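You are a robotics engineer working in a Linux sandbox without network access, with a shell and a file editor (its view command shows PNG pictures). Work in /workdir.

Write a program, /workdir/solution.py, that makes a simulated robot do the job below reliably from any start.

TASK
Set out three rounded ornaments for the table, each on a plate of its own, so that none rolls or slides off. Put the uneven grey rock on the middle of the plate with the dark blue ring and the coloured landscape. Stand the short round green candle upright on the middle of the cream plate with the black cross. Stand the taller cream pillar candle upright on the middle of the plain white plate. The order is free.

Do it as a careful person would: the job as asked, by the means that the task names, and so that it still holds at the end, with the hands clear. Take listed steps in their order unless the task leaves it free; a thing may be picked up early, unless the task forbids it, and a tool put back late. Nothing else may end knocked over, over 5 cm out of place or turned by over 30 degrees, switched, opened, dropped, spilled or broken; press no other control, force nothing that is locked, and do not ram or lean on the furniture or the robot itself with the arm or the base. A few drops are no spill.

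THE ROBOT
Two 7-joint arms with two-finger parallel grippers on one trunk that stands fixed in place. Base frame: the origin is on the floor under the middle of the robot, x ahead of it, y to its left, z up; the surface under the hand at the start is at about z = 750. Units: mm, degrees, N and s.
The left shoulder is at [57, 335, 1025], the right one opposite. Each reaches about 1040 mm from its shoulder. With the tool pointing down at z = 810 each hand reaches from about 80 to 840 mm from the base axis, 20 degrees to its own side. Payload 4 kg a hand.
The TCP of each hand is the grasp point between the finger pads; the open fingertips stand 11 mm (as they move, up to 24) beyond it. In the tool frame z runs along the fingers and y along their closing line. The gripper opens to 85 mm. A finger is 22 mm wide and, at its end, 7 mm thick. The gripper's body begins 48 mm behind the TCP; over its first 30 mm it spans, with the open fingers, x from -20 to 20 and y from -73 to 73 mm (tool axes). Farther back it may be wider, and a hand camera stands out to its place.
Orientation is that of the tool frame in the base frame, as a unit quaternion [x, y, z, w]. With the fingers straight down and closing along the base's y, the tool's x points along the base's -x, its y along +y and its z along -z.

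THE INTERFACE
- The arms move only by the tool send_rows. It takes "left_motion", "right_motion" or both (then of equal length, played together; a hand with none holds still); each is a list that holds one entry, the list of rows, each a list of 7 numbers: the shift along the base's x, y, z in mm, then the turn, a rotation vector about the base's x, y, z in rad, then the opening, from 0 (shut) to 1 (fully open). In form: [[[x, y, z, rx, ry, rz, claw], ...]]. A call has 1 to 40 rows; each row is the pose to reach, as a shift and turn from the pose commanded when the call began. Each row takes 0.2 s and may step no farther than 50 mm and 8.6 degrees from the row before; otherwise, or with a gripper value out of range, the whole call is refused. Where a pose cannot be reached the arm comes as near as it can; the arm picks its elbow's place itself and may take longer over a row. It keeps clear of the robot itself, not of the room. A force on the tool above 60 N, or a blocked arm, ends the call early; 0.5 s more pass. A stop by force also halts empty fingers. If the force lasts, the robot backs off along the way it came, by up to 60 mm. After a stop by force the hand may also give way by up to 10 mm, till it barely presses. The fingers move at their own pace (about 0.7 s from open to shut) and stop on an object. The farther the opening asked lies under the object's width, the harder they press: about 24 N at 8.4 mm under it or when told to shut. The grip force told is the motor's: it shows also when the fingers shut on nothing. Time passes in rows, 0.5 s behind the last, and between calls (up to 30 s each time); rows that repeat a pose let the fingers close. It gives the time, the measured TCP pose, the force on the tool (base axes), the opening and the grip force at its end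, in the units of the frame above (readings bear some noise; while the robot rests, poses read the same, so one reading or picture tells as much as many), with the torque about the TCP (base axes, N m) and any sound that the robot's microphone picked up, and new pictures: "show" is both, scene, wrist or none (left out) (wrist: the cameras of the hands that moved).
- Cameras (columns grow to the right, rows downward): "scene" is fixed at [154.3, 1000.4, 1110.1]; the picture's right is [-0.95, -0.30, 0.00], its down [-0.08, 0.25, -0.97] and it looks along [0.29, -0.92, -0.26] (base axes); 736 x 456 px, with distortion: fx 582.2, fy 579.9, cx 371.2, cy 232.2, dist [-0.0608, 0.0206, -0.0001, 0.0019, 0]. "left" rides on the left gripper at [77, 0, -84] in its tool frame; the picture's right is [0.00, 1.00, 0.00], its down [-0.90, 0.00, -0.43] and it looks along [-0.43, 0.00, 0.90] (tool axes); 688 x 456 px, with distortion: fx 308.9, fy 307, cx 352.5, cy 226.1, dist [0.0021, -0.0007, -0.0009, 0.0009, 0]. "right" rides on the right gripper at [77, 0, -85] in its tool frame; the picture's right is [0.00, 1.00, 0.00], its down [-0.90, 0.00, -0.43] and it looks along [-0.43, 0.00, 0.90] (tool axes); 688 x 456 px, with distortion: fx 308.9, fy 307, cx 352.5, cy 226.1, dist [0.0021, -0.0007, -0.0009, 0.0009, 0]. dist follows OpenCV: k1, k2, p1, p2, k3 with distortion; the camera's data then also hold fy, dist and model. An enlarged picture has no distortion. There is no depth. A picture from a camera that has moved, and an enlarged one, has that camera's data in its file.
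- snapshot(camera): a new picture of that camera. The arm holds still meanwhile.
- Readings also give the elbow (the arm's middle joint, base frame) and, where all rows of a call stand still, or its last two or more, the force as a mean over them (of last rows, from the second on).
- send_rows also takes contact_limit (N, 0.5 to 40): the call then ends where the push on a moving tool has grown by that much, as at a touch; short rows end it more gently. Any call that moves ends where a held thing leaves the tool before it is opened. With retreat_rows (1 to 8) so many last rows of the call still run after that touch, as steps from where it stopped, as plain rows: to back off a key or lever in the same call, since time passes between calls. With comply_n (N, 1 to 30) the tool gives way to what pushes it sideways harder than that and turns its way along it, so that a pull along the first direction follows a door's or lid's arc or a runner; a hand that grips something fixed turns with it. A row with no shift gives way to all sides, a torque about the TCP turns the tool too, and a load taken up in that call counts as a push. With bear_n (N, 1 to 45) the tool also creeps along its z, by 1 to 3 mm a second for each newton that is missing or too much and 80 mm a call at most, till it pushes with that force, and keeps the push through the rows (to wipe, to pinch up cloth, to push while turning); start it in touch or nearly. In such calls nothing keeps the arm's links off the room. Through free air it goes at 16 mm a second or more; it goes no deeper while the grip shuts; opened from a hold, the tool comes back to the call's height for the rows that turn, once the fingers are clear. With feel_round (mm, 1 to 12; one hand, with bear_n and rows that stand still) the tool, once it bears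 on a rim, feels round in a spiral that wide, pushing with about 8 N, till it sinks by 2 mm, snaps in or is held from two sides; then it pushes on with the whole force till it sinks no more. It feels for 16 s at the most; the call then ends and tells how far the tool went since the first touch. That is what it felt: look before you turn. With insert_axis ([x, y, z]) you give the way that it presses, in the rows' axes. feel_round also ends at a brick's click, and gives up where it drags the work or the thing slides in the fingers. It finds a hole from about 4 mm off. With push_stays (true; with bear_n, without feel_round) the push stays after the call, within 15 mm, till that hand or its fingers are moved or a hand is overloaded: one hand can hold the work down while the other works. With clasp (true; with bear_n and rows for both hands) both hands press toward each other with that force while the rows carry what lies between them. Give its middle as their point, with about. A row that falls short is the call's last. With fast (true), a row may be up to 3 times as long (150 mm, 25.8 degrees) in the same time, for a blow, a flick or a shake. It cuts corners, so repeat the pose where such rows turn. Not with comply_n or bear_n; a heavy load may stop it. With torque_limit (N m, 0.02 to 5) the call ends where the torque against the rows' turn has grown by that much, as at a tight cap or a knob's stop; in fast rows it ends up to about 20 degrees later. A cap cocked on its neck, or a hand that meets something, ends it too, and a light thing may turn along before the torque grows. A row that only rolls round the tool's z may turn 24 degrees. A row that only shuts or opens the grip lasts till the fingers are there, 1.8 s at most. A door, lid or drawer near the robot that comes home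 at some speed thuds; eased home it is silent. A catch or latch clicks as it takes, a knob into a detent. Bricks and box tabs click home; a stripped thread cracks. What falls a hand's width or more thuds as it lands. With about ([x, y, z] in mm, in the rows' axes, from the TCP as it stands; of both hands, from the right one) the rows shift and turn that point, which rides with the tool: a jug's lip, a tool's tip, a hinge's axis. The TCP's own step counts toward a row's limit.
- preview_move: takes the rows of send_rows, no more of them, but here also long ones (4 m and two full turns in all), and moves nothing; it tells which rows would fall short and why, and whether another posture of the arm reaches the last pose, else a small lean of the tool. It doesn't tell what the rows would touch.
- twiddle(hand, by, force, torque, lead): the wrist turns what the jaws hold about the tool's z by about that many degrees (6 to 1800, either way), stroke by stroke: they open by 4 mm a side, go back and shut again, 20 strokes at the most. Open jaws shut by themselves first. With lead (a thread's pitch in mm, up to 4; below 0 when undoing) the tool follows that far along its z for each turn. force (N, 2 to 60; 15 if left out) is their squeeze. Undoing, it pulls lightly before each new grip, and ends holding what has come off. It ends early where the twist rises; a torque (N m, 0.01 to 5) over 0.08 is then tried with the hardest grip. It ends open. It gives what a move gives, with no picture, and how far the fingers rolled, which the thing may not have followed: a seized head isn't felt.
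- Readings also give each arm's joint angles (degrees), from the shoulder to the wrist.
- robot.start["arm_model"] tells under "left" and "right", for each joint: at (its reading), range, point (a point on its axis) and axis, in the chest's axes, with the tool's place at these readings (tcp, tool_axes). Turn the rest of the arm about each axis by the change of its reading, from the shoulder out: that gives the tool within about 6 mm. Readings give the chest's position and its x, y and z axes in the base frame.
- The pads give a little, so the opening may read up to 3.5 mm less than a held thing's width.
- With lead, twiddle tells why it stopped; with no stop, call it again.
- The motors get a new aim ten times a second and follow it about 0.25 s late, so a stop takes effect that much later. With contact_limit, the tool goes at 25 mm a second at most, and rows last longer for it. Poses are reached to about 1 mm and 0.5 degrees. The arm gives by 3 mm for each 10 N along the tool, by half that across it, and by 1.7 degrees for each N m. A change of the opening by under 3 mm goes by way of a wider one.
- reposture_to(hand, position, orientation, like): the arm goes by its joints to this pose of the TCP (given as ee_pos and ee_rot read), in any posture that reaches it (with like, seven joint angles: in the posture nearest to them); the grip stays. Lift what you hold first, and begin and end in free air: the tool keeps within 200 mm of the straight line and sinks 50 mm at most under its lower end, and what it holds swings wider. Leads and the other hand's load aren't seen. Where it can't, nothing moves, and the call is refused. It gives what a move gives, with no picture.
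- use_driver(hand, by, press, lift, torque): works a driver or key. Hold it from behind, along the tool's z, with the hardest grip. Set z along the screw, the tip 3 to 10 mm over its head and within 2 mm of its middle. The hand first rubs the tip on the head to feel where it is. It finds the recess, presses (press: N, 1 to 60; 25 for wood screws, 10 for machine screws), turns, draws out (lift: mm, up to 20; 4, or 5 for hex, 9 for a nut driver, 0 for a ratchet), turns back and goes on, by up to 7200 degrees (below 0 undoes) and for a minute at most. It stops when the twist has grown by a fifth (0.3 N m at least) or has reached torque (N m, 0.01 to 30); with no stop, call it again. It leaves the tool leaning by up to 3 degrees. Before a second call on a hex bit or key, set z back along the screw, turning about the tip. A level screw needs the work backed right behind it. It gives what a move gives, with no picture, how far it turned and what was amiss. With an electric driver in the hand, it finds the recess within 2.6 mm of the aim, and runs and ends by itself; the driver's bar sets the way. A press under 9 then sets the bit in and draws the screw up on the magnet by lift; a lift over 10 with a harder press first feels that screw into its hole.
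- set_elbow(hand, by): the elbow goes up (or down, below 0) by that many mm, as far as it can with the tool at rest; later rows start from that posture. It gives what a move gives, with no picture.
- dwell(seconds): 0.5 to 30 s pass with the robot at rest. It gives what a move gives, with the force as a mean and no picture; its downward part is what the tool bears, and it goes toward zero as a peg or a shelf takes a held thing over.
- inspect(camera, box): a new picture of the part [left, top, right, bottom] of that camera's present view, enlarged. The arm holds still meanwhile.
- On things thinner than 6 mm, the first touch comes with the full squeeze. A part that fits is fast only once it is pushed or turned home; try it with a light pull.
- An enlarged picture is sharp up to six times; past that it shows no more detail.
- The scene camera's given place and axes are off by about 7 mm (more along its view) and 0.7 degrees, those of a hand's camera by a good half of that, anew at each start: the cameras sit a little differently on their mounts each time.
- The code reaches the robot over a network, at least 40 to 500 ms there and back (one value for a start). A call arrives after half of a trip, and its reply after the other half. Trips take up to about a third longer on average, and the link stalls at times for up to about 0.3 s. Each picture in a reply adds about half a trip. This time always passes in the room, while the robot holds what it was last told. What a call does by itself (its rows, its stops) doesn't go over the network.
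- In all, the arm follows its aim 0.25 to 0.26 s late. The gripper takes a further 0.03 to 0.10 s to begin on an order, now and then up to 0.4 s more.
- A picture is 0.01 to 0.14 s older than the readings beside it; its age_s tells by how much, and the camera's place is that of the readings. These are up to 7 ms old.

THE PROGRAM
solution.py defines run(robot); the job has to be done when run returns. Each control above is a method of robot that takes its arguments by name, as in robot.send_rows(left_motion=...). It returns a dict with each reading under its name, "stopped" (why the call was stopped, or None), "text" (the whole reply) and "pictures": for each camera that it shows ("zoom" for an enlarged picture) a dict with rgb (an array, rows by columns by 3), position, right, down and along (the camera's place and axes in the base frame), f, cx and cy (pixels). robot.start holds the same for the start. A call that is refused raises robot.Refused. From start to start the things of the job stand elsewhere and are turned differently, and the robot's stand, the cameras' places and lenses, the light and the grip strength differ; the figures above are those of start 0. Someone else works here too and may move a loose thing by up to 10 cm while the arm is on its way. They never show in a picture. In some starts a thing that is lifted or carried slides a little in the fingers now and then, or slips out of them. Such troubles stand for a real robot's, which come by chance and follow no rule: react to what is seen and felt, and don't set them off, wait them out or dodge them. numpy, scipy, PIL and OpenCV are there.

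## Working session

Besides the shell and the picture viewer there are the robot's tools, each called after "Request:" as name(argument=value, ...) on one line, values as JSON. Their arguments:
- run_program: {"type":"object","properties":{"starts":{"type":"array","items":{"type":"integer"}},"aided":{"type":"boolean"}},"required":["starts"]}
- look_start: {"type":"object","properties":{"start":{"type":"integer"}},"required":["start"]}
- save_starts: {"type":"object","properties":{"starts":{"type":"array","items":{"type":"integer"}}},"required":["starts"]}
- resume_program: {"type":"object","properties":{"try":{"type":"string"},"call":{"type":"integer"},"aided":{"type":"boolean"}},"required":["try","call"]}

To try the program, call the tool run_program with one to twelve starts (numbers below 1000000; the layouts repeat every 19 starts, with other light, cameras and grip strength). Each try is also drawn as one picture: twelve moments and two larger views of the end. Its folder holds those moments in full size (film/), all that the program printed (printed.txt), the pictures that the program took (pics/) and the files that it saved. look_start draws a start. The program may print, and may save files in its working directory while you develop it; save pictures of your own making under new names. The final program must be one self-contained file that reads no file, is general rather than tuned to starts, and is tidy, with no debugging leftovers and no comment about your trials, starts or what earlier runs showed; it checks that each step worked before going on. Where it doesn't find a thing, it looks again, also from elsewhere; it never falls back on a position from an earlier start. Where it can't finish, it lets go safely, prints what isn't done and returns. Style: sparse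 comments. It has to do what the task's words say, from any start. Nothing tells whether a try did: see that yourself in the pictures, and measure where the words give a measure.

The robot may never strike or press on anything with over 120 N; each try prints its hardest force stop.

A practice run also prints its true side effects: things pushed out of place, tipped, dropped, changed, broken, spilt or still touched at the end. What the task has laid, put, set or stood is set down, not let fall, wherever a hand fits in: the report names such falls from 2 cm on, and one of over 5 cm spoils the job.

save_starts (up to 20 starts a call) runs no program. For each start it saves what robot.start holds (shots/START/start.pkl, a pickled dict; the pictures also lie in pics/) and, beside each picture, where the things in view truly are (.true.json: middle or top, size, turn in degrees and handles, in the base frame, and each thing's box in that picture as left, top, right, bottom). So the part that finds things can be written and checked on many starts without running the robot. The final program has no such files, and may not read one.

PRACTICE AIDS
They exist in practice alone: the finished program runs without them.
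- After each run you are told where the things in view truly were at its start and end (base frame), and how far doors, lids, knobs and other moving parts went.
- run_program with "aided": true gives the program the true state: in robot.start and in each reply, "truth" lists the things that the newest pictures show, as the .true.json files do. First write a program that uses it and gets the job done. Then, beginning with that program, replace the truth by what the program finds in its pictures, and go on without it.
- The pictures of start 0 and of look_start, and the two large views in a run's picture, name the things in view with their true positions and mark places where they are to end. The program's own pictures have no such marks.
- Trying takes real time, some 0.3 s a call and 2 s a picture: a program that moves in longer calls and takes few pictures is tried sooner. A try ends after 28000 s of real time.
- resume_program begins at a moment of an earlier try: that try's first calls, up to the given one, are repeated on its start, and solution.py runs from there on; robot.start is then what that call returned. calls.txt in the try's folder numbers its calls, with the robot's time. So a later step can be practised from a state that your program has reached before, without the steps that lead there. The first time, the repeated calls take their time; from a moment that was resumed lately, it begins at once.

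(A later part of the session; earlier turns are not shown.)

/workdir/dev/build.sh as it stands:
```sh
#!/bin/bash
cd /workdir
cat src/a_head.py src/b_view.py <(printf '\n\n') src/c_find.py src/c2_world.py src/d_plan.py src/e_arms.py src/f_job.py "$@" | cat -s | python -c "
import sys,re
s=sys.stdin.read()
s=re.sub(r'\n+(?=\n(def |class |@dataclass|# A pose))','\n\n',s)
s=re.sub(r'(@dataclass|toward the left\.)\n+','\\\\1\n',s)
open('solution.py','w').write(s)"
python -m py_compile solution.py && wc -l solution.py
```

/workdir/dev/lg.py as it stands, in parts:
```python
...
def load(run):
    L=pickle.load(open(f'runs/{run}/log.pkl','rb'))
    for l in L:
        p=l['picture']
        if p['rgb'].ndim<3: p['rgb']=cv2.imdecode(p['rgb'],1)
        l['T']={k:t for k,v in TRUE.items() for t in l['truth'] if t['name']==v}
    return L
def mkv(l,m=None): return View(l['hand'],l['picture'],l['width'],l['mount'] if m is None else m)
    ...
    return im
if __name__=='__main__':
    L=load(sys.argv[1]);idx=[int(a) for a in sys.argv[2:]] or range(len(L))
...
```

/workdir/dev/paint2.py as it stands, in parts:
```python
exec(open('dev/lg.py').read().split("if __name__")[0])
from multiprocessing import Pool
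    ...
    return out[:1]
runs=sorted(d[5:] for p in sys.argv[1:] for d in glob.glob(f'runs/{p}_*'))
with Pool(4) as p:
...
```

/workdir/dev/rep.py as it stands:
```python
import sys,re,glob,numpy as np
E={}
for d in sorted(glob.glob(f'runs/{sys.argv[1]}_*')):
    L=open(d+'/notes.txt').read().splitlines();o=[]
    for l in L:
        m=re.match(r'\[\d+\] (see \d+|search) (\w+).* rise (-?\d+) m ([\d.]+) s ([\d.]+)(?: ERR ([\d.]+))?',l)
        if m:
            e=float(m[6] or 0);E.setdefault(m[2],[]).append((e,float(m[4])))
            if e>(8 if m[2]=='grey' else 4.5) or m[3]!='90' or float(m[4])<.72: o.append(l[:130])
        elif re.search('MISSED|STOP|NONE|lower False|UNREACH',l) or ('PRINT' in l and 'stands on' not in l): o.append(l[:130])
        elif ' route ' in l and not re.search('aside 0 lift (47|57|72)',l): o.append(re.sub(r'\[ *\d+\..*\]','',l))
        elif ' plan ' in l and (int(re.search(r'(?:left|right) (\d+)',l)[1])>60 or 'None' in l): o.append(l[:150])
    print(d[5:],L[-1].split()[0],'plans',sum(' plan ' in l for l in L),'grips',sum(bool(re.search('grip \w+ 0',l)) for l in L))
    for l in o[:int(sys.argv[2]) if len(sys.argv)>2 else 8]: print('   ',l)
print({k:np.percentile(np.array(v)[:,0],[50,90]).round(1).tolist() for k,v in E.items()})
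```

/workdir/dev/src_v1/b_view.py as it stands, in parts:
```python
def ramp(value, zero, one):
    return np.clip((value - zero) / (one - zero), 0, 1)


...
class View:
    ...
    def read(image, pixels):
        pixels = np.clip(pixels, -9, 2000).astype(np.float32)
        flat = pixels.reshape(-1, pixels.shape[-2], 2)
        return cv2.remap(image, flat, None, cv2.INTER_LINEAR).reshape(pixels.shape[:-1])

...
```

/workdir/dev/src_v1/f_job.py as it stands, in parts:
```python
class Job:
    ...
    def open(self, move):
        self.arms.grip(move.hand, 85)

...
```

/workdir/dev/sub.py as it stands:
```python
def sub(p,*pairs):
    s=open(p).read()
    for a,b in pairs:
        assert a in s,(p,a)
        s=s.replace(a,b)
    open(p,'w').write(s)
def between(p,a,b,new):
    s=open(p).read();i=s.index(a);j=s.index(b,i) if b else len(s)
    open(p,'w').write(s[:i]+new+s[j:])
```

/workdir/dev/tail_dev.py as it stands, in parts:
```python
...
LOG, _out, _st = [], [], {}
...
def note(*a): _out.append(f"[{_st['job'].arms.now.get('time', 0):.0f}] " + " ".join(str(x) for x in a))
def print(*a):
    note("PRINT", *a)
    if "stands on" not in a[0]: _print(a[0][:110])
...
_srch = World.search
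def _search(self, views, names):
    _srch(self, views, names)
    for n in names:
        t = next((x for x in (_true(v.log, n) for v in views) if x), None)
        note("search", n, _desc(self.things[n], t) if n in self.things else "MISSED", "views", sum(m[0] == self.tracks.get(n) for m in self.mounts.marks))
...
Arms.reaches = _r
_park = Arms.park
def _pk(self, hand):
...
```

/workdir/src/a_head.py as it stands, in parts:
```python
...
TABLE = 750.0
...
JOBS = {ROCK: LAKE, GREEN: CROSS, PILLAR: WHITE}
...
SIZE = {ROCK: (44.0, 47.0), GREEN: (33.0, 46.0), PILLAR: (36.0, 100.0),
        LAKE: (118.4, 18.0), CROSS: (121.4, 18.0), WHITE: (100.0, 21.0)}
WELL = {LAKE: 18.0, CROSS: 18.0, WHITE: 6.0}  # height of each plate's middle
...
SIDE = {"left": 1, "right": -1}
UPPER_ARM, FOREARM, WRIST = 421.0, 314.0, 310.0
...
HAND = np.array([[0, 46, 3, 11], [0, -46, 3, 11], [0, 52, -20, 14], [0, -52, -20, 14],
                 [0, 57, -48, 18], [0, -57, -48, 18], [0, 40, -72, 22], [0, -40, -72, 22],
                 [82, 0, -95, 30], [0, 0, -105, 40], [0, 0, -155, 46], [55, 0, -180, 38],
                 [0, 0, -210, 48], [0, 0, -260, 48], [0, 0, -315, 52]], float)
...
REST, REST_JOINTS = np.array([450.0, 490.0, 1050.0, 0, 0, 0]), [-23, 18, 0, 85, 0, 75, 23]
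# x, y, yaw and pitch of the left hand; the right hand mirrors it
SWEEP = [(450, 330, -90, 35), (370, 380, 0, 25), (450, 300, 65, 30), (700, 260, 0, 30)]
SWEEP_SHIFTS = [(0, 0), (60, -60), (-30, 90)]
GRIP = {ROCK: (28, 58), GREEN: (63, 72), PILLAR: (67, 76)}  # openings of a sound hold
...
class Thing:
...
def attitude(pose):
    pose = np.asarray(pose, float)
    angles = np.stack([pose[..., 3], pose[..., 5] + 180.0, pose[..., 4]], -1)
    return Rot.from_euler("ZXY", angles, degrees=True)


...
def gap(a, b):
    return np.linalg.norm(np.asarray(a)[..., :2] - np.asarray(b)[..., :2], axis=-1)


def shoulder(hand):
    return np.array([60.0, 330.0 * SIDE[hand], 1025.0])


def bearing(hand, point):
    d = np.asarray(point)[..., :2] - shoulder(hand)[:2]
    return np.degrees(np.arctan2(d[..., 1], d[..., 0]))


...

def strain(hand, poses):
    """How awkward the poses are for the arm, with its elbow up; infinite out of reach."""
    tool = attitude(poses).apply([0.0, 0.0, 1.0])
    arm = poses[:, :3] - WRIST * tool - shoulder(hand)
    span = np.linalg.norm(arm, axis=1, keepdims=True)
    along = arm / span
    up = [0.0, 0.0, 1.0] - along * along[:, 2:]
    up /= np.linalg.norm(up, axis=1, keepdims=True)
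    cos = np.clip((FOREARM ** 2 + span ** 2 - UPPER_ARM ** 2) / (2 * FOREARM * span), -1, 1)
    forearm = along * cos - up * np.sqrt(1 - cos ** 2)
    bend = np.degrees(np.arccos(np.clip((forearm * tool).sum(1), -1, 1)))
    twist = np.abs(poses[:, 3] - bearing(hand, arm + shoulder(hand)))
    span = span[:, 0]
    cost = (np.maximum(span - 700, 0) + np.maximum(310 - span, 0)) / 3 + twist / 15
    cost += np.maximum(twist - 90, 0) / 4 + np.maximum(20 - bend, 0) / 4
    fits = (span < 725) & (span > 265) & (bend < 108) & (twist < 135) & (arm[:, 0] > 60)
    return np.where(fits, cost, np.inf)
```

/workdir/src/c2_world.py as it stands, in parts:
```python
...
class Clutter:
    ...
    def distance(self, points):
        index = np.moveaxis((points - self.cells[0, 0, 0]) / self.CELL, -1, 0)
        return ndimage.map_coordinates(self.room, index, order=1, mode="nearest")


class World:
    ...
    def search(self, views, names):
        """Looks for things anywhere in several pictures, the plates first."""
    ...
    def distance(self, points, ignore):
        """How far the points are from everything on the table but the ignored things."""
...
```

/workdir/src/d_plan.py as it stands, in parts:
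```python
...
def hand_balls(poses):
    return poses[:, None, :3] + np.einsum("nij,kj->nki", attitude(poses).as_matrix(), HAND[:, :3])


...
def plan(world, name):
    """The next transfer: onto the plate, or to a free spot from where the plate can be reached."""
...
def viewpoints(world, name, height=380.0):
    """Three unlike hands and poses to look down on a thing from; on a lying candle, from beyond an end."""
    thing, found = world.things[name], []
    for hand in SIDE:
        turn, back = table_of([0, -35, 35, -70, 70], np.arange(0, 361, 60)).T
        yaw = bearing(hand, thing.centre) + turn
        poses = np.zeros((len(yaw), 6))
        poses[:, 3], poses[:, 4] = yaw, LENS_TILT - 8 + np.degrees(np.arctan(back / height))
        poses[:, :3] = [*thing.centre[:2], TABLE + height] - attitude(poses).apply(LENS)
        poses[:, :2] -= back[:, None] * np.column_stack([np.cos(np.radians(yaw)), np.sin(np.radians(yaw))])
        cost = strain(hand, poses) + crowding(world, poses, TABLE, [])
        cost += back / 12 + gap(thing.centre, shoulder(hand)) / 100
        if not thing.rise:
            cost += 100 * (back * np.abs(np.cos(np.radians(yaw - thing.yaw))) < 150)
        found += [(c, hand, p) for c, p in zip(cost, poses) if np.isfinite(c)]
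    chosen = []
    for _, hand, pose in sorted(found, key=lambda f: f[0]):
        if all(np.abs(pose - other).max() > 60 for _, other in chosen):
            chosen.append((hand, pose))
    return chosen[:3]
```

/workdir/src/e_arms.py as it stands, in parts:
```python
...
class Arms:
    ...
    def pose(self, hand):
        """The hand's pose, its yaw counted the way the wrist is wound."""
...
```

```bash
cd /workdir; grep "plan grey" runs/014_start49/notes.txt | cut -c1-150; python - <<'EOF'
import sys; sys.path.insert(0,'dev')
from sub import sub, between
sub('src/a_head.py',
 ('SWEEP = [(450, 330, -90, 35), (370, 380, 0, 25), (450, 300, 65, 30), (700, 260, 0, 30)]', 'SWEEP = [(450, 330, -90, 35), (490, 380, 0, 6), (490, 300, 65, 30), (700, 260, 0, 30)]'),
 ('(-30, 90)]', '(10, 90)]'))
between('src/a_head.py', 'def strain(', 'def ramp(', '''def strain(hand, poses):
    """How awkward the poses are for the arm, with its elbow up; infinite out of reach or at the idle hand."""
    tool = attitude(poses).apply([0.0, 0.0, 1.0])
    wrist = poses[:, :3] - WRIST * tool
    arm = wrist - shoulder(hand)
    span = np.linalg.norm(arm, axis=1)
    along = arm / span[:, None]
    up = [0.0, 0.0, 1.0] - along * along[:, 2:]
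    up /= np.linalg.norm(up, axis=1, keepdims=True)
    cos = np.clip((FOREARM ** 2 + span ** 2 - UPPER_ARM ** 2) / (2 * FOREARM * span), -1, 1)[:, None]
    forearm = along * cos - up * np.sqrt(1 - cos ** 2)
    bend = np.degrees(np.arccos(np.clip((forearm * tool).sum(1), -1, 1)))
    twist = np.abs(poses[:, 3] - bearing(hand, wrist))
    # With the elbow right over the shoulder, the shoulder's joints wind up against one another.
    elbow_out = gap(wrist, shoulder(hand)) - FOREARM * np.linalg.norm(forearm[:, :2], axis=1)
    idle = REST * [1, -SIDE[hand], 1, 1, 1, 1]
    cost = (np.maximum(span - 700, 0) + np.maximum(310 - span, 0)) / 3 + twist / 15
    cost += np.maximum(twist - 90, 0) / 4 + np.maximum(20 - bend, 0) / 4 + np.maximum(60 - elbow_out, 0) / 12
    fits = (span < 725) & (span > 265) & (bend < 108) & (twist < 135) & (arm[:, 0] > 60)
    return np.where(fits & (gap(poses, idle) > 230) & (gap(wrist, idle) > 230), cost, np.inf)


''')
sub('src/d_plan.py', ('np.arange(0, 361, 60)', 'np.arange(-120, 361, 60)'), ('cost += back / 12', 'cost += np.abs(back) / 12'),
 ('(back * np.abs(np.cos(np.radians(yaw - thing.yaw))) < 150)', '(np.abs(back * np.cos(np.radians(yaw - thing.yaw))) < 150)'))
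sub('dev/tail_dev.py', ('_park = Arms.park', '''_move = Arms.move
def _mv(self, hand, goal, *a, **k):
    try: _move(self, hand, goal, *a, **k)
    except Trouble as t:
        if "fell short" in str(t): note("SHORT", hand, goal.round(), (self.pose(hand) - goal).round(), self.now[hand + "_joint angles"], [l for l in self.now["text"].splitlines() if "hand" in l and "allow" not in l][:1])
        raise
Arms.move = _mv
_park = Arms.park'''),
 ('    _srch(self, views, names)\n', '    _srch(self, views, names); note("swept", *[_st["job"].arms.now[h + "_joint angles"][:3] for h in SIDE])\n'))
sub('dev/rep.py', ("UNREACH'", "UNREACH|SHORT'"), ("o.append(l[:130])\n        elif ' route '", "o.append(l[:260 if 'SHORT' in l else 120])\n        elif ' park ' in l and float(l.split()[-1][:-1])>9: o.append(l[:45]+l[-7:])\n        elif ' route '"))
EOF
dev/build.sh dev/tail_dev.py; cat dev/plantest.py | head -40
```

```text
[46] plan grey rock landscape plate left 62 [ 478. -501.  777.  -59.   50.    0.] [ 321. -338.  795.  -69.   50.    0.] 0.1s
[66] plan grey rock landscape plate left 66 [ 522. -503.  777.  -59.   50.    0.] [ 321. -338.  795.  -69.   50.    0.] 0.2s
[87] plan grey rock landscape plate right 73 [ 524. -500.  785.  -59.   25.  -15.] [ 323. -335.  803.  -62.   25.  -15.] 0.2s
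[158] plan grey rock landscape plate right 63 [ 522. -502.  779.  -69.   25.    0.] [ 376. -276.  797.  -66.   25.    0.] 0.2s
1070 solution.py
import sys,json,pickle,time;sys.path.insert(0,'.')
from solution import *
print(attitude([0,0,0,0,30,0]).as_matrix().round(2),attitude([0,0,0,0,0,20]).apply([0,0,1]))
for s in range(19):
    w=World();w.observe('left',{'truth':json.load(open(f'shots/{s}/pics/000_scene.true.json'))['things']},[])
    for n in JOBS:
        t=time.time();m,p=plan(w,n)
        print(s,n[:5],p and p[:4],m.hand,round(m.cost),m.pick.round(),m.place.round(),carry_route(w,n,m.hand,m.pick,m.place,[n])[1,:3].round(),round(time.time()-t,2))
class R: start=pickle.load(open('shots/1/start.pkl','rb'))
a=Arms(R);print(a.pose('left'),a.pose('right'))
for p in ([0,0,0,20,30,10],[0,0,0,-100,-20,-25.]):
    R.start['left_ee_rot']=attitude(p).as_quat();print(a.pose('left'))Traceback (most recent call last):
  File "<stdin>", line 6, in <module>
  File "/workdir/dev/sub.py", line 8, in between
    s=open(p).read();i=s.index(a);j=s.index(b,i) if b else len(s)
                                    ~~~~~~~^^^^^
ValueError: substring not found
```

```bash
cd /workdir; tail -22 src/a_head.py | head -4; tail -3 src/a_head.py; grep -n "SWEEP" src/a_head.py; python - <<'EOF'
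import sys; sys.path.insert(0,'dev')
from sub import sub, between
between('src/a_head.py', 'def strain(', None, '''def strain(hand, poses):
    """How awkward the poses are for the arm, with its elbow up; infinite out of reach or at the idle hand."""
    tool = attitude(poses).apply([0.0, 0.0, 1.0])
    wrist = poses[:, :3] - WRIST * tool
    arm = wrist - shoulder(hand)
    span = np.linalg.norm(arm, axis=1)
    along = arm / span[:, None]
    up = [0.0, 0.0, 1.0] - along * along[:, 2:]
    up /= np.linalg.norm(up, axis=1, keepdims=True)
    cos = np.clip((FOREARM ** 2 + span ** 2 - UPPER_ARM ** 2) / (2 * FOREARM * span), -1, 1)[:, None]
    forearm = along * cos - up * np.sqrt(1 - cos ** 2)
    bend = np.degrees(np.arccos(np.clip((forearm * tool).sum(1), -1, 1)))
    twist = np.abs(poses[:, 3] - bearing(hand, wrist))
    # With the elbow right over the shoulder, the shoulder's joints wind up against one another.
    elbow_out = gap(wrist, shoulder(hand)) - FOREARM * np.linalg.norm(forearm[:, :2], axis=1)
    idle = REST * [1, -SIDE[hand], 1, 1, 1, 1]
    cost = (np.maximum(span - 700, 0) + np.maximum(310 - span, 0)) / 3 + twist / 15
    cost += np.maximum(twist - 90, 0) / 4 + np.maximum(20 - bend, 0) / 4 + np.maximum(60 - elbow_out, 0) / 12
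    fits = (span < 725) & (span > 265) & (bend < 108) & (twist < 135) & (arm[:, 0] > 60)
    return np.where(fits & (gap(poses, idle) > 230) & (gap(wrist, idle) > 230), cost, np.inf)


''')
sub('src/d_plan.py', ('np.arange(0, 361, 60)', 'np.arange(-120, 361, 60)'), ('cost += back / 12', 'cost += np.abs(back) / 12'),
 ('(back * np.abs(np.cos(np.radians(yaw - thing.yaw))) < 150)', '(np.abs(back * np.cos(np.radians(yaw - thing.yaw))) < 150)'))
sub('dev/tail_dev.py', ('_park = Arms.park', '''_move = Arms.move
def _mv(self, hand, goal, *a, **k):
    try: _move(self, hand, goal, *a, **k)
    except Trouble as t:
        if "fell short" in str(t): note("SHORT", hand, goal.round(), (self.pose(hand) - goal).round(), self.now[hand + "_joint angles"], [l for l in self.now["text"].splitlines() if "hand" in l and "allow" not in l][:1])
        raise
Arms.move = _mv
_park = Arms.park'''),
 ('    _srch(self, views, names)\n', '    _srch(self, views, names); note("swept", *[_st["job"].arms.now[h + "_joint angles"][:3] for h in SIDE])\n'))
sub('dev/rep.py', ("UNREACH'", "UNREACH|SHORT'"), ("o.append(l[:130])\n        elif ' route '", "o.append(l[:260 if 'SHORT' in l else 120])\n        elif ' park ' in l and float(l.split()[-1][:-1])>9: o.append(l[:45]+l[-7:])\n        elif ' route '"))
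EOF
dev/build.sh dev/tail_dev.py
cat > dev/plansweep.py <<'EOF'
"""Offline: plan from displaced ornaments in every layout, with the clutter carved from logged survey views."""
exec(open('dev/lg.py').read().split("if __name__")[0])
exec(open('src/d_plan.py').read())
from multiprocessing import Pool
def one(run):
    L=load(run);w=World();w.search([mkv(l) for l in L[:8]],list(SIZE));rng=np.random.default_rng(1);out=[];costs=[]
    for n in JOBS:
        t0=w.things[n]
        for k in range(int(sys.argv[1])):
            a,r=rng.uniform(0,6.28),rng.uniform(30,100)*(k>0)
            c=t0.centre+[r*np.cos(a),r*np.sin(a),0]
            if k and w.distance(np.array([[c[0],c[1],760]]),[n])[0]<SIZE[n][0]: continue
            w.things[n]=replace(t0,centre=c,yaw=t0.yaw+rng.uniform(-30,30)*(k>0))
            m=plan(w,n);vp=viewpoints(w,n)
            if m is None or not vp or m.cost>90:
                out.append(f"{run} {n[:5]} k{k} {c[:2].round()} yaw {w.things[n].yaw:.0f} vp {len(vp)} "+("NONE" if m is None else f"{m.hand} {m.cost:.0f} {m.plate} {m.pick.round()[3:]} room {(w.distance(hand_balls(m.pick[None]),[n])-HAND[:,3]).min():.0f}"))
            costs.append(1)
        w.things[n]=Thing(np.array([*w.things[JOBS[n]].centre[:2],TABLE+WELL[JOBS[n]]+SIZE[n][1]/2]))
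    return out,len(costs)
runs={int(d.split('start')[1])%19:d[5:] for p in sys.argv[2:] for d in sorted(glob.glob(f'runs/{p}_*'))}
print(sorted(runs))
with Pool(4) as p:
    res=p.map(one,list(runs.values()))
for o,_ in res:
    for l in o: print(l)
print(sum(n for _,n in res))
EOF
timeout 550 python -W ignore dev/plansweep.py 12 013 014
```

```text
    return np.stack([c.ravel() for c in np.meshgrid(*columns, indexing="ij")], 1).astype(float)


def strain(hand, poses):
    return np.where(fits, cost, np.inf)


37:SWEEP = [(450, 330, -90, 35), (490, 380, 0, 6), (490, 300, 65, 30), (700, 260, 0, 30)]
38:SWEEP_SHIFTS = [(0, 0), (60, -60), (10, 90)]
1080 solution.py
[0, 1, 2, 3, 4, 5, 6, 7, 8, 9, 10, 11, 12, 13, 14, 15]
013_start41 green k4 [896. 249.] yaw 11 vp 3 left 91 cross plate [-6. 25.  0.] room -5
013_start44 grey  k1 [ 943. -490.] yaw 90 vp 3 right 105 landscape plate [-84.  15.  30.] room 93
013_start44 grey  k2 [ 921. -525.] yaw 98 vp 3 right 91 landscape plate [-70.  25.  25.] room 58
013_start44 grey  k3 [ 975. -459.] yaw 97 vp 3 right 117 landscape plate [-71.  30.  30.] room 82
013_start44 grey  k8 [ 972. -493.] yaw 97 vp 3 right 116 landscape plate [-71.  30.  30.] room 103
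013_start44 green k7 [975.  67.] yaw -2 vp 3 left 109 None [-16.  50.   0.] room -3
014_start48 grey  k3 [ 933. -371.] yaw 80 vp 3 right 95 landscape plate [ 80.   5. -30.] room 78
014_start48 grey  k8 [ 948. -397.] yaw 91 vp 3 right 103 landscape plate [-77.  20.  30.] room 108
014_start49 grey  k3 [ 494. -516.] yaw 142 vp 3 right 129 landscape plate [-50.  30. -30.] room 1
538
```

Request:
run_program(starts=[54,55,56,68,69,70,71,72], aided=true)

```text
start 54: the program ran to its end; ended at 210 s after 106 calls; force stops 0; side effects: none; picture: runs/015_start54/film.png
truly, at the start (base frame, mm): grey rock middle [749.0, -489.0, 773.0], turned -124.0 degrees; painted lake plate middle [289.0, -315.0, 759.0], turned -93.0 degrees; green candle middle [590.0, 151.0, 776.0], turned -72.0 degrees; painted cross plate middle [747.0, -98.0, 759.0], turned 163.0 degrees; cream pillar candle middle [350.0, 433.0, 804.0], turned -137.0 degrees; side plate middle [406.0, 7.0, 760.0], turned 80.0 degrees; smoked plastic grounds cup middle [309.0, -721.0, 778.0], turned 172.0 degrees; black coffee scoop middle [420.0, -730.0, 756.0], turned 142.0 degrees; black chamber stand middle [488.0, -664.0, 786.0], turned 180.0 degrees; paper towel middle [471.0, -634.0, 753.0], its own corners [[588.0, -604.0, 752.0], [392.0, -555.0, 760.0], [360.0, -665.0, 751.0], [564.0, -715.0, 751.0]], 93% lying open; bamboo stirring paddle middle [527.0, -646.0, 772.0], turned 142.0 degrees; igniter button middle [637.0, -597.0, 795.0], slid to -0.0 (shut 0.0, open 4.0); butane burner middle [643.0, -565.0, 792.0], turned 171.0 degrees; gas knob middle [648.0, -528.0, 789.0], turned to 0.0 degrees (shut 0.0, open 120.0); mug middle [600.0, 350.0, 797.0], turned -160.0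 degrees; glass brewing chamber middle [789.0, -696.0, 979.0], turned 174.0 degrees
truly, at the end (base frame, mm): grey rock middle [285.0, -317.0, 791.0], turned -177.0 degrees; painted lake plate middle [289.0, -315.0, 759.0], turned -93.0 degrees; green candle middle [745.0, -98.0, 794.0], turned -98.0 degrees; painted cross plate middle [747.0, -98.0, 759.0], turned 163.0 degrees; cream pillar candle middle [403.0, 8.0, 810.0], turned 164.0 degrees; side plate middle [406.0, 7.0, 760.0], turned 80.0 degrees; bamboo stirring paddle middle [527.0, -646.0, 772.0], turned 142.0 degrees; gas knob middle [648.0, -528.0, 789.0], turned to 0.0 degrees (shut 0.0, open 120.0); paper towel middle [471.0, -634.0, 753.0], its own corners [[588.0, -604.0, 752.0], [392.0, -555.0, 760.0], [360.0, -665.0, 751.0], [564.0, -715.0, 751.0]], 93% lying open; black chamber stand middle [488.0, -664.0, 786.0], turned 180.0 degrees; mug middle [600.0, 350.0, 797.0], turned -160.0 degrees; butane burner middle [643.0, -565.0, 792.0], turned 171.0 degrees; black coffee scoop middle [420.0, -730.0, 756.0], turned 142.0 degrees; smoked plastic grounds cup middle [309.0, -721.0, 778.0], turned 172.0 degrees; glass brewing chamber middle [789.0, -696.0, 979.0], turned 174.0 degrees; mug middle [750.0, 330.0, 797.0], turned 150.0 degrees
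truly, parts that move: igniter button slides from 0 (shut) to 4 (open) mm: -0 at the start, -0 to -0 on the way, -0 at the end; gas knob turns from 0 (shut) to 120 (open) degrees: 0 at the start, 0 to 0 on the way, 0 at the end

start 55: the program ran to its end; ended at 185 s after 104 calls; force stops 0; side effects: none; picture: runs/015_start55/film.png
truly, at the start (base frame, mm): grey rock middle [742.0, -429.0, 773.0], turned 46.0 degrees; painted lake plate middle [317.0, -305.0, 759.0], turned -179.0 degrees; green candle middle [586.0, 122.0, 776.0], turned -174.0 degrees; painted cross plate middle [807.0, 50.0, 759.0], turned 180.0 degrees; cream pillar candle middle [322.0, 272.0, 804.0], turned 103.0 degrees; side plate middle [344.0, 40.0, 760.0], turned -149.0 degrees; smoked plastic grounds cup middle [359.0, -721.0, 778.0], turned 172.0 degrees; black coffee scoop middle [470.0, -730.0, 756.0], turned 142.0 degrees; black chamber stand middle [538.0, -664.0, 786.0], turned 180.0 degrees; paper towel middle [521.0, -634.0, 753.0], its own corners [[638.0, -604.0, 752.0], [442.0, -555.0, 760.0], [410.0, -665.0, 751.0], [614.0, -715.0, 751.0]], 93% lying open; bamboo stirring paddle middle [577.0, -646.0, 772.0], turned 142.0 degrees; igniter button middle [687.0, -597.0, 795.0], slid to -0.0 (shut 0.0, open 4.0); butane burner middle [693.0, -565.0, 792.0], turned 171.0 degrees; gas knob middle [698.0, -528.0, 789.0], turned to 0.0 degrees (shut 0.0, open 120.0); mug middle [650.0, 350.0, 797.0], turned -160.0 degrees
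truly, at the end (base frame, mm): grey rock middle [318.0, -304.0, 791.0], turned 25.0 degrees; painted lake plate middle [317.0, -305.0, 759.0], turned -179.0 degrees; green candle middle [807.0, 49.0, 794.0], turned -174.0 degrees; painted cross plate middle [807.0, 50.0, 759.0], turned 180.0 degrees; cream pillar candle middle [341.0, 41.0, 810.0], turned 70.0 degrees; side plate middle [344.0, 40.0, 760.0], turned -149.0 degrees; teaspoon middle [590.0, 480.0, 757.0], turned -10.0 degrees; bamboo stirring paddle middle [577.0, -646.0, 772.0], turned 142.0 degrees; paper towel middle [521.0, -634.0, 753.0], its own corners [[638.0, -604.0, 752.0], [442.0, -555.0, 760.0], [410.0, -665.0, 751.0], [614.0, -715.0, 751.0]], 93% lying open; black chamber stand middle [538.0, -664.0, 786.0], turned 180.0 degrees; mug middle [650.0, 350.0, 797.0], turned -160.0 degrees; gas knob middle [698.0, -528.0, 789.0], turned to 0.0 degrees (shut 0.0, open 120.0); igniter button middle [687.0, -597.0, 795.0], slid to -0.0 (shut 0.0, open 4.0); black coffee scoop middle [470.0, -730.0, 756.0], turned 142.0 degrees; smoked plastic grounds cup middle [359.0, -721.0, 778.0], turned 172.0 degrees; butane burner middle [693.0, -565.0, 792.0], turned 171.0 degrees
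truly, parts that move: igniter button slides from 0 (shut) to 4 (open) mm: -0 at the start, -0 to -0 on the way, -0 at the end; gas knob turns from 0 (shut) to 120 (open) degrees: 0 at the start, 0 to 0 on the way, 0 at the end

start 56: the program ran to its end; ended at 288 s after 151 calls; force stops 0; side effects: none; picture: runs/015_start56/film.png
truly, at the start (base frame, mm): grey rock middle [864.0, -296.0, 773.0], turned 80.0 degrees; painted lake plate middle [472.0, -330.0, 759.0], turned 178.0 degrees; green candle middle [708.0, 181.0, 776.0], turned 32.0 degrees; painted cross plate middle [801.0, -103.0, 759.0], turned 174.0 degrees; cream pillar candle middle [372.0, 296.0, 804.0], turned 168.0 degrees; side plate middle [322.0, -88.0, 760.0], turned 179.0 degrees; mug middle [650.0, 350.0, 797.0], turned -160.0 degrees; mug middle [800.0, 330.0, 797.0], turned 150.0 degrees; teaspoon middle [590.0, 480.0, 757.0], turned -10.0 degrees; gas knob middle [698.0, -528.0, 789.0], turned to 0.0 degrees (shut 0.0, open 120.0)
truly, at the end (base frame, mm): grey rock middle [473.0, -329.0, 791.0], turned 62.0 degrees; painted lake plate middle [472.0, -330.0, 759.0], turned 178.0 degrees; green candle middle [800.0, -103.0, 794.0], turned 31.0 degrees; painted cross plate middle [801.0, -103.0, 759.0], turned 174.0 degrees; cream pillar candle middle [322.0, -89.0, 810.0], turned 173.0 degrees; side plate middle [322.0, -88.0, 760.0], turned 179.0 degrees; teaspoon middle [590.0, 480.0, 757.0], turned -10.0 degrees; bamboo stirring paddle middle [577.0, -646.0, 772.0], turned 142.0 degrees; paper towel middle [521.0, -634.0, 753.0], its own corners [[638.0, -604.0, 752.0], [442.0, -555.0, 760.0], [410.0, -665.0, 751.0], [614.0, -715.0,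 751.0]], 93% lying open; black chamber stand middle [538.0, -664.0, 786.0], turned 180.0 degrees; mug middle [650.0, 350.0, 797.0], turned -160.0 degrees; gas knob middle [698.0, -528.0, 789.0], turned to 0.0 degrees (shut 0.0, open 120.0); black coffee scoop middle [470.0, -730.0, 756.0], turned 142.0 degrees; smoked plastic grounds cup middle [359.0, -721.0, 778.0], turned 172.0 degrees; butane burner middle [693.0, -565.0, 792.0], turned 171.0 degrees; coaster middle [760.0, 490.0, 753.0], turned -170.0 degrees
truly, parts that move: gas knob turns from 0 (shut) to 120 (open) degrees: 0 at the start, 0 to 0 on the way, 0 at the end; igniter button slides from 0 (shut) to 4 (open) mm: -0 at the start, -0 to -0 on the way, -0 at the end; dial turns from 0 (shut) to 355 (open) degrees: 0 at the start, 0 to 0 on the way, 0 at the end
The green candle: stopped in row 6 (right hand): the held thing left the tool; the commanded pose is now the m
The cream pillar candle: stopped in row 6 (left hand): the held thing left the tool; the commanded pose is now
The cream pillar candle: stopped in row 6 (left hand): the held thing left the tool; the commanded pose is now

start 68: the program ran to its end; ended at 187 s after 110 calls; force stops 0; side effects: none; picture: runs/015_start68/film.png
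truly, at the start (base frame, mm): grey rock middle [527.0, -505.0, 773.0], turned 142.0 degrees; painted lake plate middle [377.0, -278.0, 759.0], turned 132.0 degrees; green candle middle [721.0, 183.0, 776.0], turned -53.0 degrees; painted cross plate middle [771.0, -125.0, 759.0], turned 118.0 degrees; cream pillar candle middle [351.0, 371.0, 804.0], turned -152.0 degrees; side plate middle [404.0, 39.0, 760.0], turned 109.0 degrees; mug middle [650.0, 350.0, 797.0], turned -160.0 degrees; mug middle [800.0, 330.0, 797.0], turned 150.0 degrees; teaspoon middle [590.0, 480.0, 757.0], turned -10.0 degrees; gas knob middle [698.0, -528.0, 789.0], turned to 0.0 degrees (shut 0.0, open 120.0); butane burner middle [693.0, -565.0, 792.0], turned 171.0 degrees; paper towel middle [521.0, -634.0, 753.0], its own corners [[638.0, -604.0, 752.0], [442.0, -555.0, 760.0], [410.0, -665.0, 751.0], [614.0, -715.0, 751.0]], 93% lying open; igniter button middle [687.0, -597.0, 795.0], slid to -0.0 (shut 0.0, open 4.0)
truly, at the end (base frame, mm): grey rock middle [375.0, -277.0, 791.0], turned 146.0 degrees; painted lake plate middle [377.0, -278.0, 759.0], turned 132.0 degrees; green candle middle [769.0, -123.0, 794.0], turned -82.0 degrees; painted cross plate middle [771.0, -125.0, 759.0], turned 118.0 degrees; cream pillar candle middle [403.0, 39.0, 810.0], turned 167.0 degrees; side plate middle [404.0, 39.0, 760.0], turned 109.0 degrees; teaspoon middle [590.0, 480.0, 757.0], turned -10.0 degrees; bamboo stirring paddle middle [577.0, -646.0, 772.0], turned 142.0 degrees; paper towel middle [521.0, -634.0, 753.0], its own corners [[638.0, -604.0, 752.0], [442.0, -555.0, 760.0], [410.0, -665.0, 751.0], [614.0, -715.0, 751.0]], 93% lying open; black chamber stand middle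 [538.0, -664.0, 786.0], turned 180.0 degrees; mug middle [650.0, 350.0, 797.0], turned -160.0 degrees; gas knob middle [698.0, -528.0, 789.0], turned to 0.0 degrees (shut 0.0, open 120.0); black coffee scoop middle [470.0, -730.0, 756.0], turned 142.0 degrees; smoked plastic grounds cup middle [359.0, -721.0, 778.0], turned 172.0 degrees; sponge middle [630.0, 650.0, 766.0]; butane burner middle [693.0, -565.0, 792.0], turned 171.0 degrees
truly, parts that move: gas knob turns from 0 (shut) to 120 (open) degrees: 0 at the start, 0 to 0 on the way, 0 at the end; igniter button slides from 0 (shut) to 4 (open) mm: -0 at the start, -0 to -0 on the way, -0 at the end; dial turns from 0 (shut) to 355 (open) degrees: 0 at the start, 0 to 0 on the way, 0 at the end

start 69: the program ran to its end; ended at 161 s after 100 calls; force stops 0; side effects: none; picture: runs/015_start69/film.png
truly, at the start (base frame, mm): grey rock middle [576.0, -157.0, 773.0], turned 18.0 degrees; painted lake plate middle [454.0, -389.0, 759.0], turned 120.0 degrees; green candle middle [764.0, 97.0, 776.0], turned -52.0 degrees; painted cross plate middle [797.0, -185.0, 759.0], turned 98.0 degrees; cream pillar candle middle [294.0, 348.0, 804.0], turned 39.0 degrees; side plate middle [363.0, 152.0, 760.0], turned -111.0 degrees; mug middle [650.0, 300.0, 797.0], turned -160.0 degrees; teaspoon middle [590.0, 430.0, 757.0], turned -10.0 degrees
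truly, at the end (base frame, mm): grey rock middle [454.0, -389.0, 791.0], turned 8.0 degrees; painted lake plate middle [454.0, -389.0, 759.0], turned 120.0 degrees; green candle middle [796.0, -185.0, 794.0], turned -71.0 degrees; painted cross plate middle [797.0, -185.0, 759.0], turned 98.0 degrees; cream pillar candle middle [361.0, 153.0, 810.0], turned 4.0 degrees; side plate middle [363.0, 152.0, 760.0], turned -111.0 degrees; teaspoon middle [590.0, 430.0, 757.0], turned -10.0 degrees; paper towel middle [521.0, -683.0, 753.0], its own corners [[638.0, -654.0, 752.0], [442.0, -605.0, 760.0], [411.0, -715.0, 751.0], [614.0, -765.0, 751.0]], 93% lying open; bamboo stirring paddle middle [577.0, -696.0, 772.0], turned 142.0 degrees; black chamber stand middle [538.0, -714.0, 786.0], turned -180.0 degrees; gas knob middle [699.0, -578.0, 789.0], turned to 0.0 degrees (shut 0.0, open 120.0); mug middle [650.0, 300.0, 797.0], turned -160.0 degrees; butane burner middle [693.0, -615.0, 792.0], turned 171.0 degrees; black coffee scoop middle [470.0, -780.0, 756.0], turned 142.0 degrees; smoked plastic grounds cup middle [359.0, -771.0, 778.0], turned 172.0 degrees
truly, parts that move: gas knob turns from 0 (shut) to 120 (open) degrees: 0 at the start, 0 to 0 on the way, 0 at the end

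start 70: the program ran to its end; ended at 192 s after 104 calls; force stops 0; side effects: none; picture: runs/015_start70/film.png
truly, at the start (base frame, mm): grey rock middle [538.0, -439.0, 773.0], turned -103.0 degrees; painted lake plate middle [420.0, -217.0, 759.0], turned -86.0 degrees; green candle middle [618.0, 44.0, 776.0], turned -38.0 degrees; painted cross plate middle [738.0, -198.0, 759.0], turned 169.0 degrees; cream pillar candle middle [484.0, 279.0, 804.0], turned 166.0 degrees; side plate middle [362.0, 70.0, 760.0], turned 30.0 degrees; mug middle [650.0, 350.0, 797.0], turned -160.0 degrees; mug middle [800.0, 330.0, 797.0], turned 150.0 degrees; teaspoon middle [590.0, 480.0, 757.0], turned -10.0 degrees; gas knob middle [698.0, -528.0, 789.0], turned to 0.0 degrees (shut 0.0, open 120.0)
truly, at the end (base frame, mm): grey rock middle [415.0, -217.0, 791.0], turned -146.0 degrees; painted lake plate middle [420.0, -217.0, 759.0], turned -86.0 degrees; green candle middle [736.0, -196.0, 794.0], turned -61.0 degrees; painted cross plate middle [738.0, -198.0, 759.0], turned 169.0 degrees; cream pillar candle middle [362.0, 71.0, 810.0], turned 132.0 degrees; side plate middle [362.0, 70.0, 760.0], turned 30.0 degrees; teaspoon middle [590.0, 480.0, 757.0], turned -10.0 degrees; bamboo stirring paddle middle [577.0, -646.0, 772.0], turned 142.0 degrees; paper towel middle [521.0, -634.0, 753.0], its own corners [[638.0, -604.0, 752.0], [442.0, -555.0, 760.0], [410.0, -665.0, 751.0], [614.0, -715.0, 751.0]], 93% lying open; black chamber stand middle [538.0, -664.0, 786.0], turned 180.0 degrees; mug middle [650.0, 350.0, 797.0], turned -160.0 degrees; gas knob middle [698.0, -528.0, 789.0], turned to 0.0 degrees (shut 0.0, open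 120.0); black coffee scoop middle [470.0, -730.0, 756.0], turned 142.0 degrees; sponge middle [630.0, 650.0, 766.0]; smoked plastic grounds cup middle [359.0, -721.0, 778.0], turned 172.0 degrees; butane burner middle [693.0, -565.0, 792.0], turned 171.0 degrees
truly, parts that move: gas knob turns from 0 (shut) to 120 (open) degrees: 0 at the start, 0 to 0 on the way, 0 at the end; igniter button slides from 0 (shut) to 4 (open) mm: -0 at the start, -0 to -0 on the way, -0 at the end

start 71: the program ran to its end; ended at 206 s after 113 calls; force stops 0; side effects: none; picture: runs/015_start71/film.png
truly, at the start (base frame, mm): grey rock middle [698.0, -207.0, 773.0], turned -9.0 degrees; painted lake plate middle [323.0, -377.0, 759.0], turned 48.0 degrees; green candle middle [523.0, -49.0, 776.0], turned -61.0 degrees; painted cross plate middle [755.0, 68.0, 759.0], turned -91.0 degrees; cream pillar candle middle [344.0, 253.0, 804.0], turned 98.0 degrees; side plate middle [304.0, 35.0, 760.0], turned 114.0 degrees; mug middle [600.0, 350.0, 797.0], turned -160.0 degrees; mug middle [750.0, 330.0, 797.0], turned 150.0 degrees; gas knob middle [648.0, -528.0, 789.0], turned to 0.0 degrees (shut 0.0, open 120.0); teaspoon middle [540.0, 480.0, 757.0], turned -10.0 degrees; butane burner middle [643.0, -565.0, 792.0], turned 171.0 degrees; igniter button middle [637.0, -597.0, 795.0], slid to -0.0 (shut 0.0, open 4.0)
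truly, at the end (base frame, mm): grey rock middle [322.0, -377.0, 791.0], turned 8.0 degrees; painted lake plate middle [323.0, -377.0, 759.0], turned 48.0 degrees; green candle middle [755.0, 66.0, 794.0], turned -30.0 degrees; painted cross plate middle [755.0, 68.0, 759.0], turned -91.0 degrees; cream pillar candle middle [303.0, 34.0, 810.0], turned 63.0 degrees; side plate middle [304.0, 35.0, 760.0], turned 114.0 degrees; teaspoon middle [540.0, 480.0, 757.0], turned -10.0 degrees; bamboo stirring paddle middle [527.0, -646.0, 772.0], turned 142.0 degrees; gas knob middle [648.0, -528.0, 789.0], turned to 0.0 degrees (shut 0.0, open 120.0); paper towel middle [471.0, -634.0, 753.0], its own corners [[588.0, -604.0, 752.0], [392.0, -555.0, 760.0], [360.0, -665.0, 751.0], [564.0, -715.0, 751.0]], 93% lying open; black chamber stand middle [488.0, -664.0, 786.0], turned 180.0 degrees; igniter button middle [637.0, -597.0, 795.0], slid to -0.0 (shut 0.0, open 4.0); mug middle [600.0, 350.0, 797.0], turned -160.0 degrees; butane burner middle [643.0, -565.0, 792.0], turned 171.0 degrees; sponge middle [580.0, 650.0, 766.0]; black coffee scoop middle [420.0, -730.0, 756.0], turned 142.0 degrees
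truly, parts that move: gas knob turns from 0 (shut) to 120 (open) degrees: 0 at the start, 0 to 0 on the way, 0 at the end; igniter button slides from 0 (shut) to 4 (open) mm: -0 at the start, -0 to -0 on the way, -0 at the end

start 72: the program ran to its end; ended at 222 s after 110 calls; force stops 0; side effects: none; picture: runs/015_start72/film.png
truly, at the start (base frame, mm): grey rock middle [654.0, -108.0, 773.0], turned -88.0 degrees; painted lake plate middle [449.0, -284.0, 759.0], turned 157.0 degrees; green candle middle [612.0, 266.0, 776.0], turned -124.0 degrees; painted cross plate middle [826.0, -7.0, 759.0], turned -177.0 degrees; cream pillar candle middle [405.0, 429.0, 804.0], turned -18.0 degrees; side plate middle [434.0, 25.0, 760.0], turned 63.0 degrees; mug middle [700.0, 400.0, 797.0], turned -160.0 degrees; teaspoon middle [640.0, 530.0, 757.0], turned -10.0 degrees; gas knob middle [749.0, -478.0, 789.0], turned to 0.0 degrees (shut 0.0, open 120.0)
truly, at the end (base frame, mm): grey rock middle [447.0, -285.0, 791.0], turned -156.0 degrees; painted lake plate middle [449.0, -284.0, 759.0], turned 157.0 degrees; green candle middle [827.0, -8.0, 794.0], turned -176.0 degrees; painted cross plate middle [826.0, -7.0, 759.0], turned -177.0 degrees; cream pillar candle middle [434.0, 26.0, 810.0], turned -73.0 degrees; side plate middle [434.0, 25.0, 760.0], turned 63.0 degrees; smoked plastic grounds cup middle [409.0, -671.0, 778.0], turned 172.0 degrees; paper towel middle [571.0, -583.0, 753.0], its own corners [[688.0, -554.0, 752.0], [492.0, -505.0, 760.0], [461.0, -615.0, 751.0], [664.0, -665.0, 751.0]], 93% lying open; black chamber stand middle [588.0, -614.0, 786.0], turned -180.0 degrees; bamboo stirring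 paddle middle [627.0, -596.0, 772.0], turned 142.0 degrees; black coffee scoop middle [520.0, -680.0, 756.0], turned 142.0 degrees; teaspoon middle [640.0, 530.0, 757.0], turned -10.0 degrees; mug middle [700.0, 400.0, 797.0], turned -160.0 degrees; gas knob middle [749.0, -478.0, 789.0], turned to 0.0 degrees (shut 0.0, open 120.0); butane burner middle [743.0, -515.0, 792.0], turned 171.0 degrees
truly, parts that move: gas knob turns from 0 (shut) to 120 (open) degrees: 0 at the start, 0 to 0 on the way, 0 at the end; igniter button slides from 0 (shut) to 4 (open) mm: -0 at the start, -0 to -0 on the way, -0 at the end
```

```bash
cd /workdir; python -W ignore dev/rep.py 015 7; grep -h swept runs/015_*/notes.txt
```

```text
015_start54 [210] plans 3 grips 3
    [35] park left [-4.8, 26.9, -22.8, 66.0, 18.9] 10.7s
    [38] route  aside 60 lift 57
    [52] route  aside 60 lift 57
    [69] see 12 landscape plate MISSED {'name': 'painted lake plate', 'centre': [289.0, -315.0, 759.0], 'size': [236.0, 236.
015_start55 [185] plans 3 grips 3
    [32] park left [-4.6, 26.7, -22.2, 65.9, 18.5] 10.6s
    [74] see 13 grey rock [ 304.4 -301.3  791.5] yaw 163 rise 90 m 0.77 s 1.00 ERR 13.9 true yaw 25.0 tilt 0
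    [168] see 26 grey rock [ 304.8 -301.7  791.5] yaw 163 rise 90 m 0.84 s 1.00 ERR 13.4 true yaw 25.0 tilt 0
015_start56 [288] plans 6 grips 6
    [28] park left [-10.9, 28.4, -34.3, 66.0, 26.8] 9.7s
    [96] STOP stopped in row 6 (right hand): the held thing left the tool; the commanded pose is now the measured one
    [100] PRINT The green candle: stopped in row 6 (right hand): the held thing left the tool; the commanded pose is now the
    [177] STOP stopped in row 6 (left hand): the held thing left the tool; the commanded pose is now the measured one
    [181] PRINT The cream pillar candle: stopped in row 6 (left hand): the held thing left the tool; the commanded pose is n
    [209] STOP stopped in row 6 (left hand): the held thing left the tool; the commanded pose is now the measured one
    [213] PRINT The cream pillar candle: stopped in row 6 (left hand): the held thing left the tool; the commanded pose is n
015_start68 [187] plans 5 grips 3
    [26] park left [-7.9, 27.6, -28.6, 65.7, 23.0] 10.0s
    [29] plan grey rock landscape plate right 70 [ 526. -500.  783.  -65.   30.  -10.] [ 374. -271.  801.  -50.   30.  -10.] 0.1s
    [29] route  aside 60 lift 57
    [39] route  aside 60 lift 57
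    [67] see 13 grey rock [ 383.3 -282.6  791.5] yaw 153 rise 90 m 0.83 s 1.00 ERR 10.0 true yaw 146.0 tilt 0
    [81] see 15 green candle [685.5 211.  773. ] yaw 0 rise 90 m 1.00 s 0.79 ERR 7.4 true yaw -55.0 tilt 0
    [171] see 28 grey rock [ 384.1 -283.5  791.5] yaw 152 rise 90 m 0.84 s 1.00 ERR 11.2 true yaw 146.0 tilt 0
015_start69 [161] plans 3 grips 3
    [25] park left [-4.4, 26.3, -21.4, 66.4, 17.98] 9.9s
015_start70 [192] plans 3 grips 3
    [28] park left [-3.8, 26.1, -20.6, 66.7, 17.8] 11.1s
015_start71 [206] plans 5 grips 3
    [26] park left [-4.5, 26.5, -22.4, 66.3, 19.48] 9.3s
015_start72 [222] plans 4 grips 3
    [28] park left [-8.6, 27.9, -29.6, 65.4, 23.4] 10.4s
    [203] see 27 grey rock [ 455.7 -286.8  791.5] yaw 12 rise 90 m 0.84 s 1.00 ERR 8.8 true yaw -156.0 tilt 0
{'grey': [2.3, 8.9], 'green': [0.9, 1.3], 'cream': [0.7, 1.7], 'landscape': [1.1, 1.9], 'cross': [1.2, 2.0], 'white': [0.9, 1.5]}
[24] swept [-4.8, 26.9, -22.8] [-14.1, 29.7, -40.5]
[22] swept [-4.6, 26.7, -22.2] [6.4, 24.8, -2.9]
[18] swept [-10.9, 28.4, -34.3] [-17.8, 31.7, -48.9]
[16] swept [-7.9, 27.6, -28.6] [-20.3, 34.0, -56.0]
[16] swept [-4.4, 26.3, -21.4] [-16.2, 31.2, -45.9]
[17] swept [-3.8, 26.1, -20.6] [-19.5, 34.0, -55.2]
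[17] swept [-4.5, 26.5, -22.4] [-20.3, 34.0, -55.9]
[18] swept [-8.6, 27.9, -29.6] [-14.5, 30.1, -42.2]
```

```bash
cd /workdir; cp -r src dev/src_v2; printf '\nCENTRED[ROCK] = 7.0\nJOBS = {ROCK: LAKE}\n' > dev/tight.py; dev/build.sh dev/tail_dev.py dev/tight.py
```

```text
1083 solution.py
```

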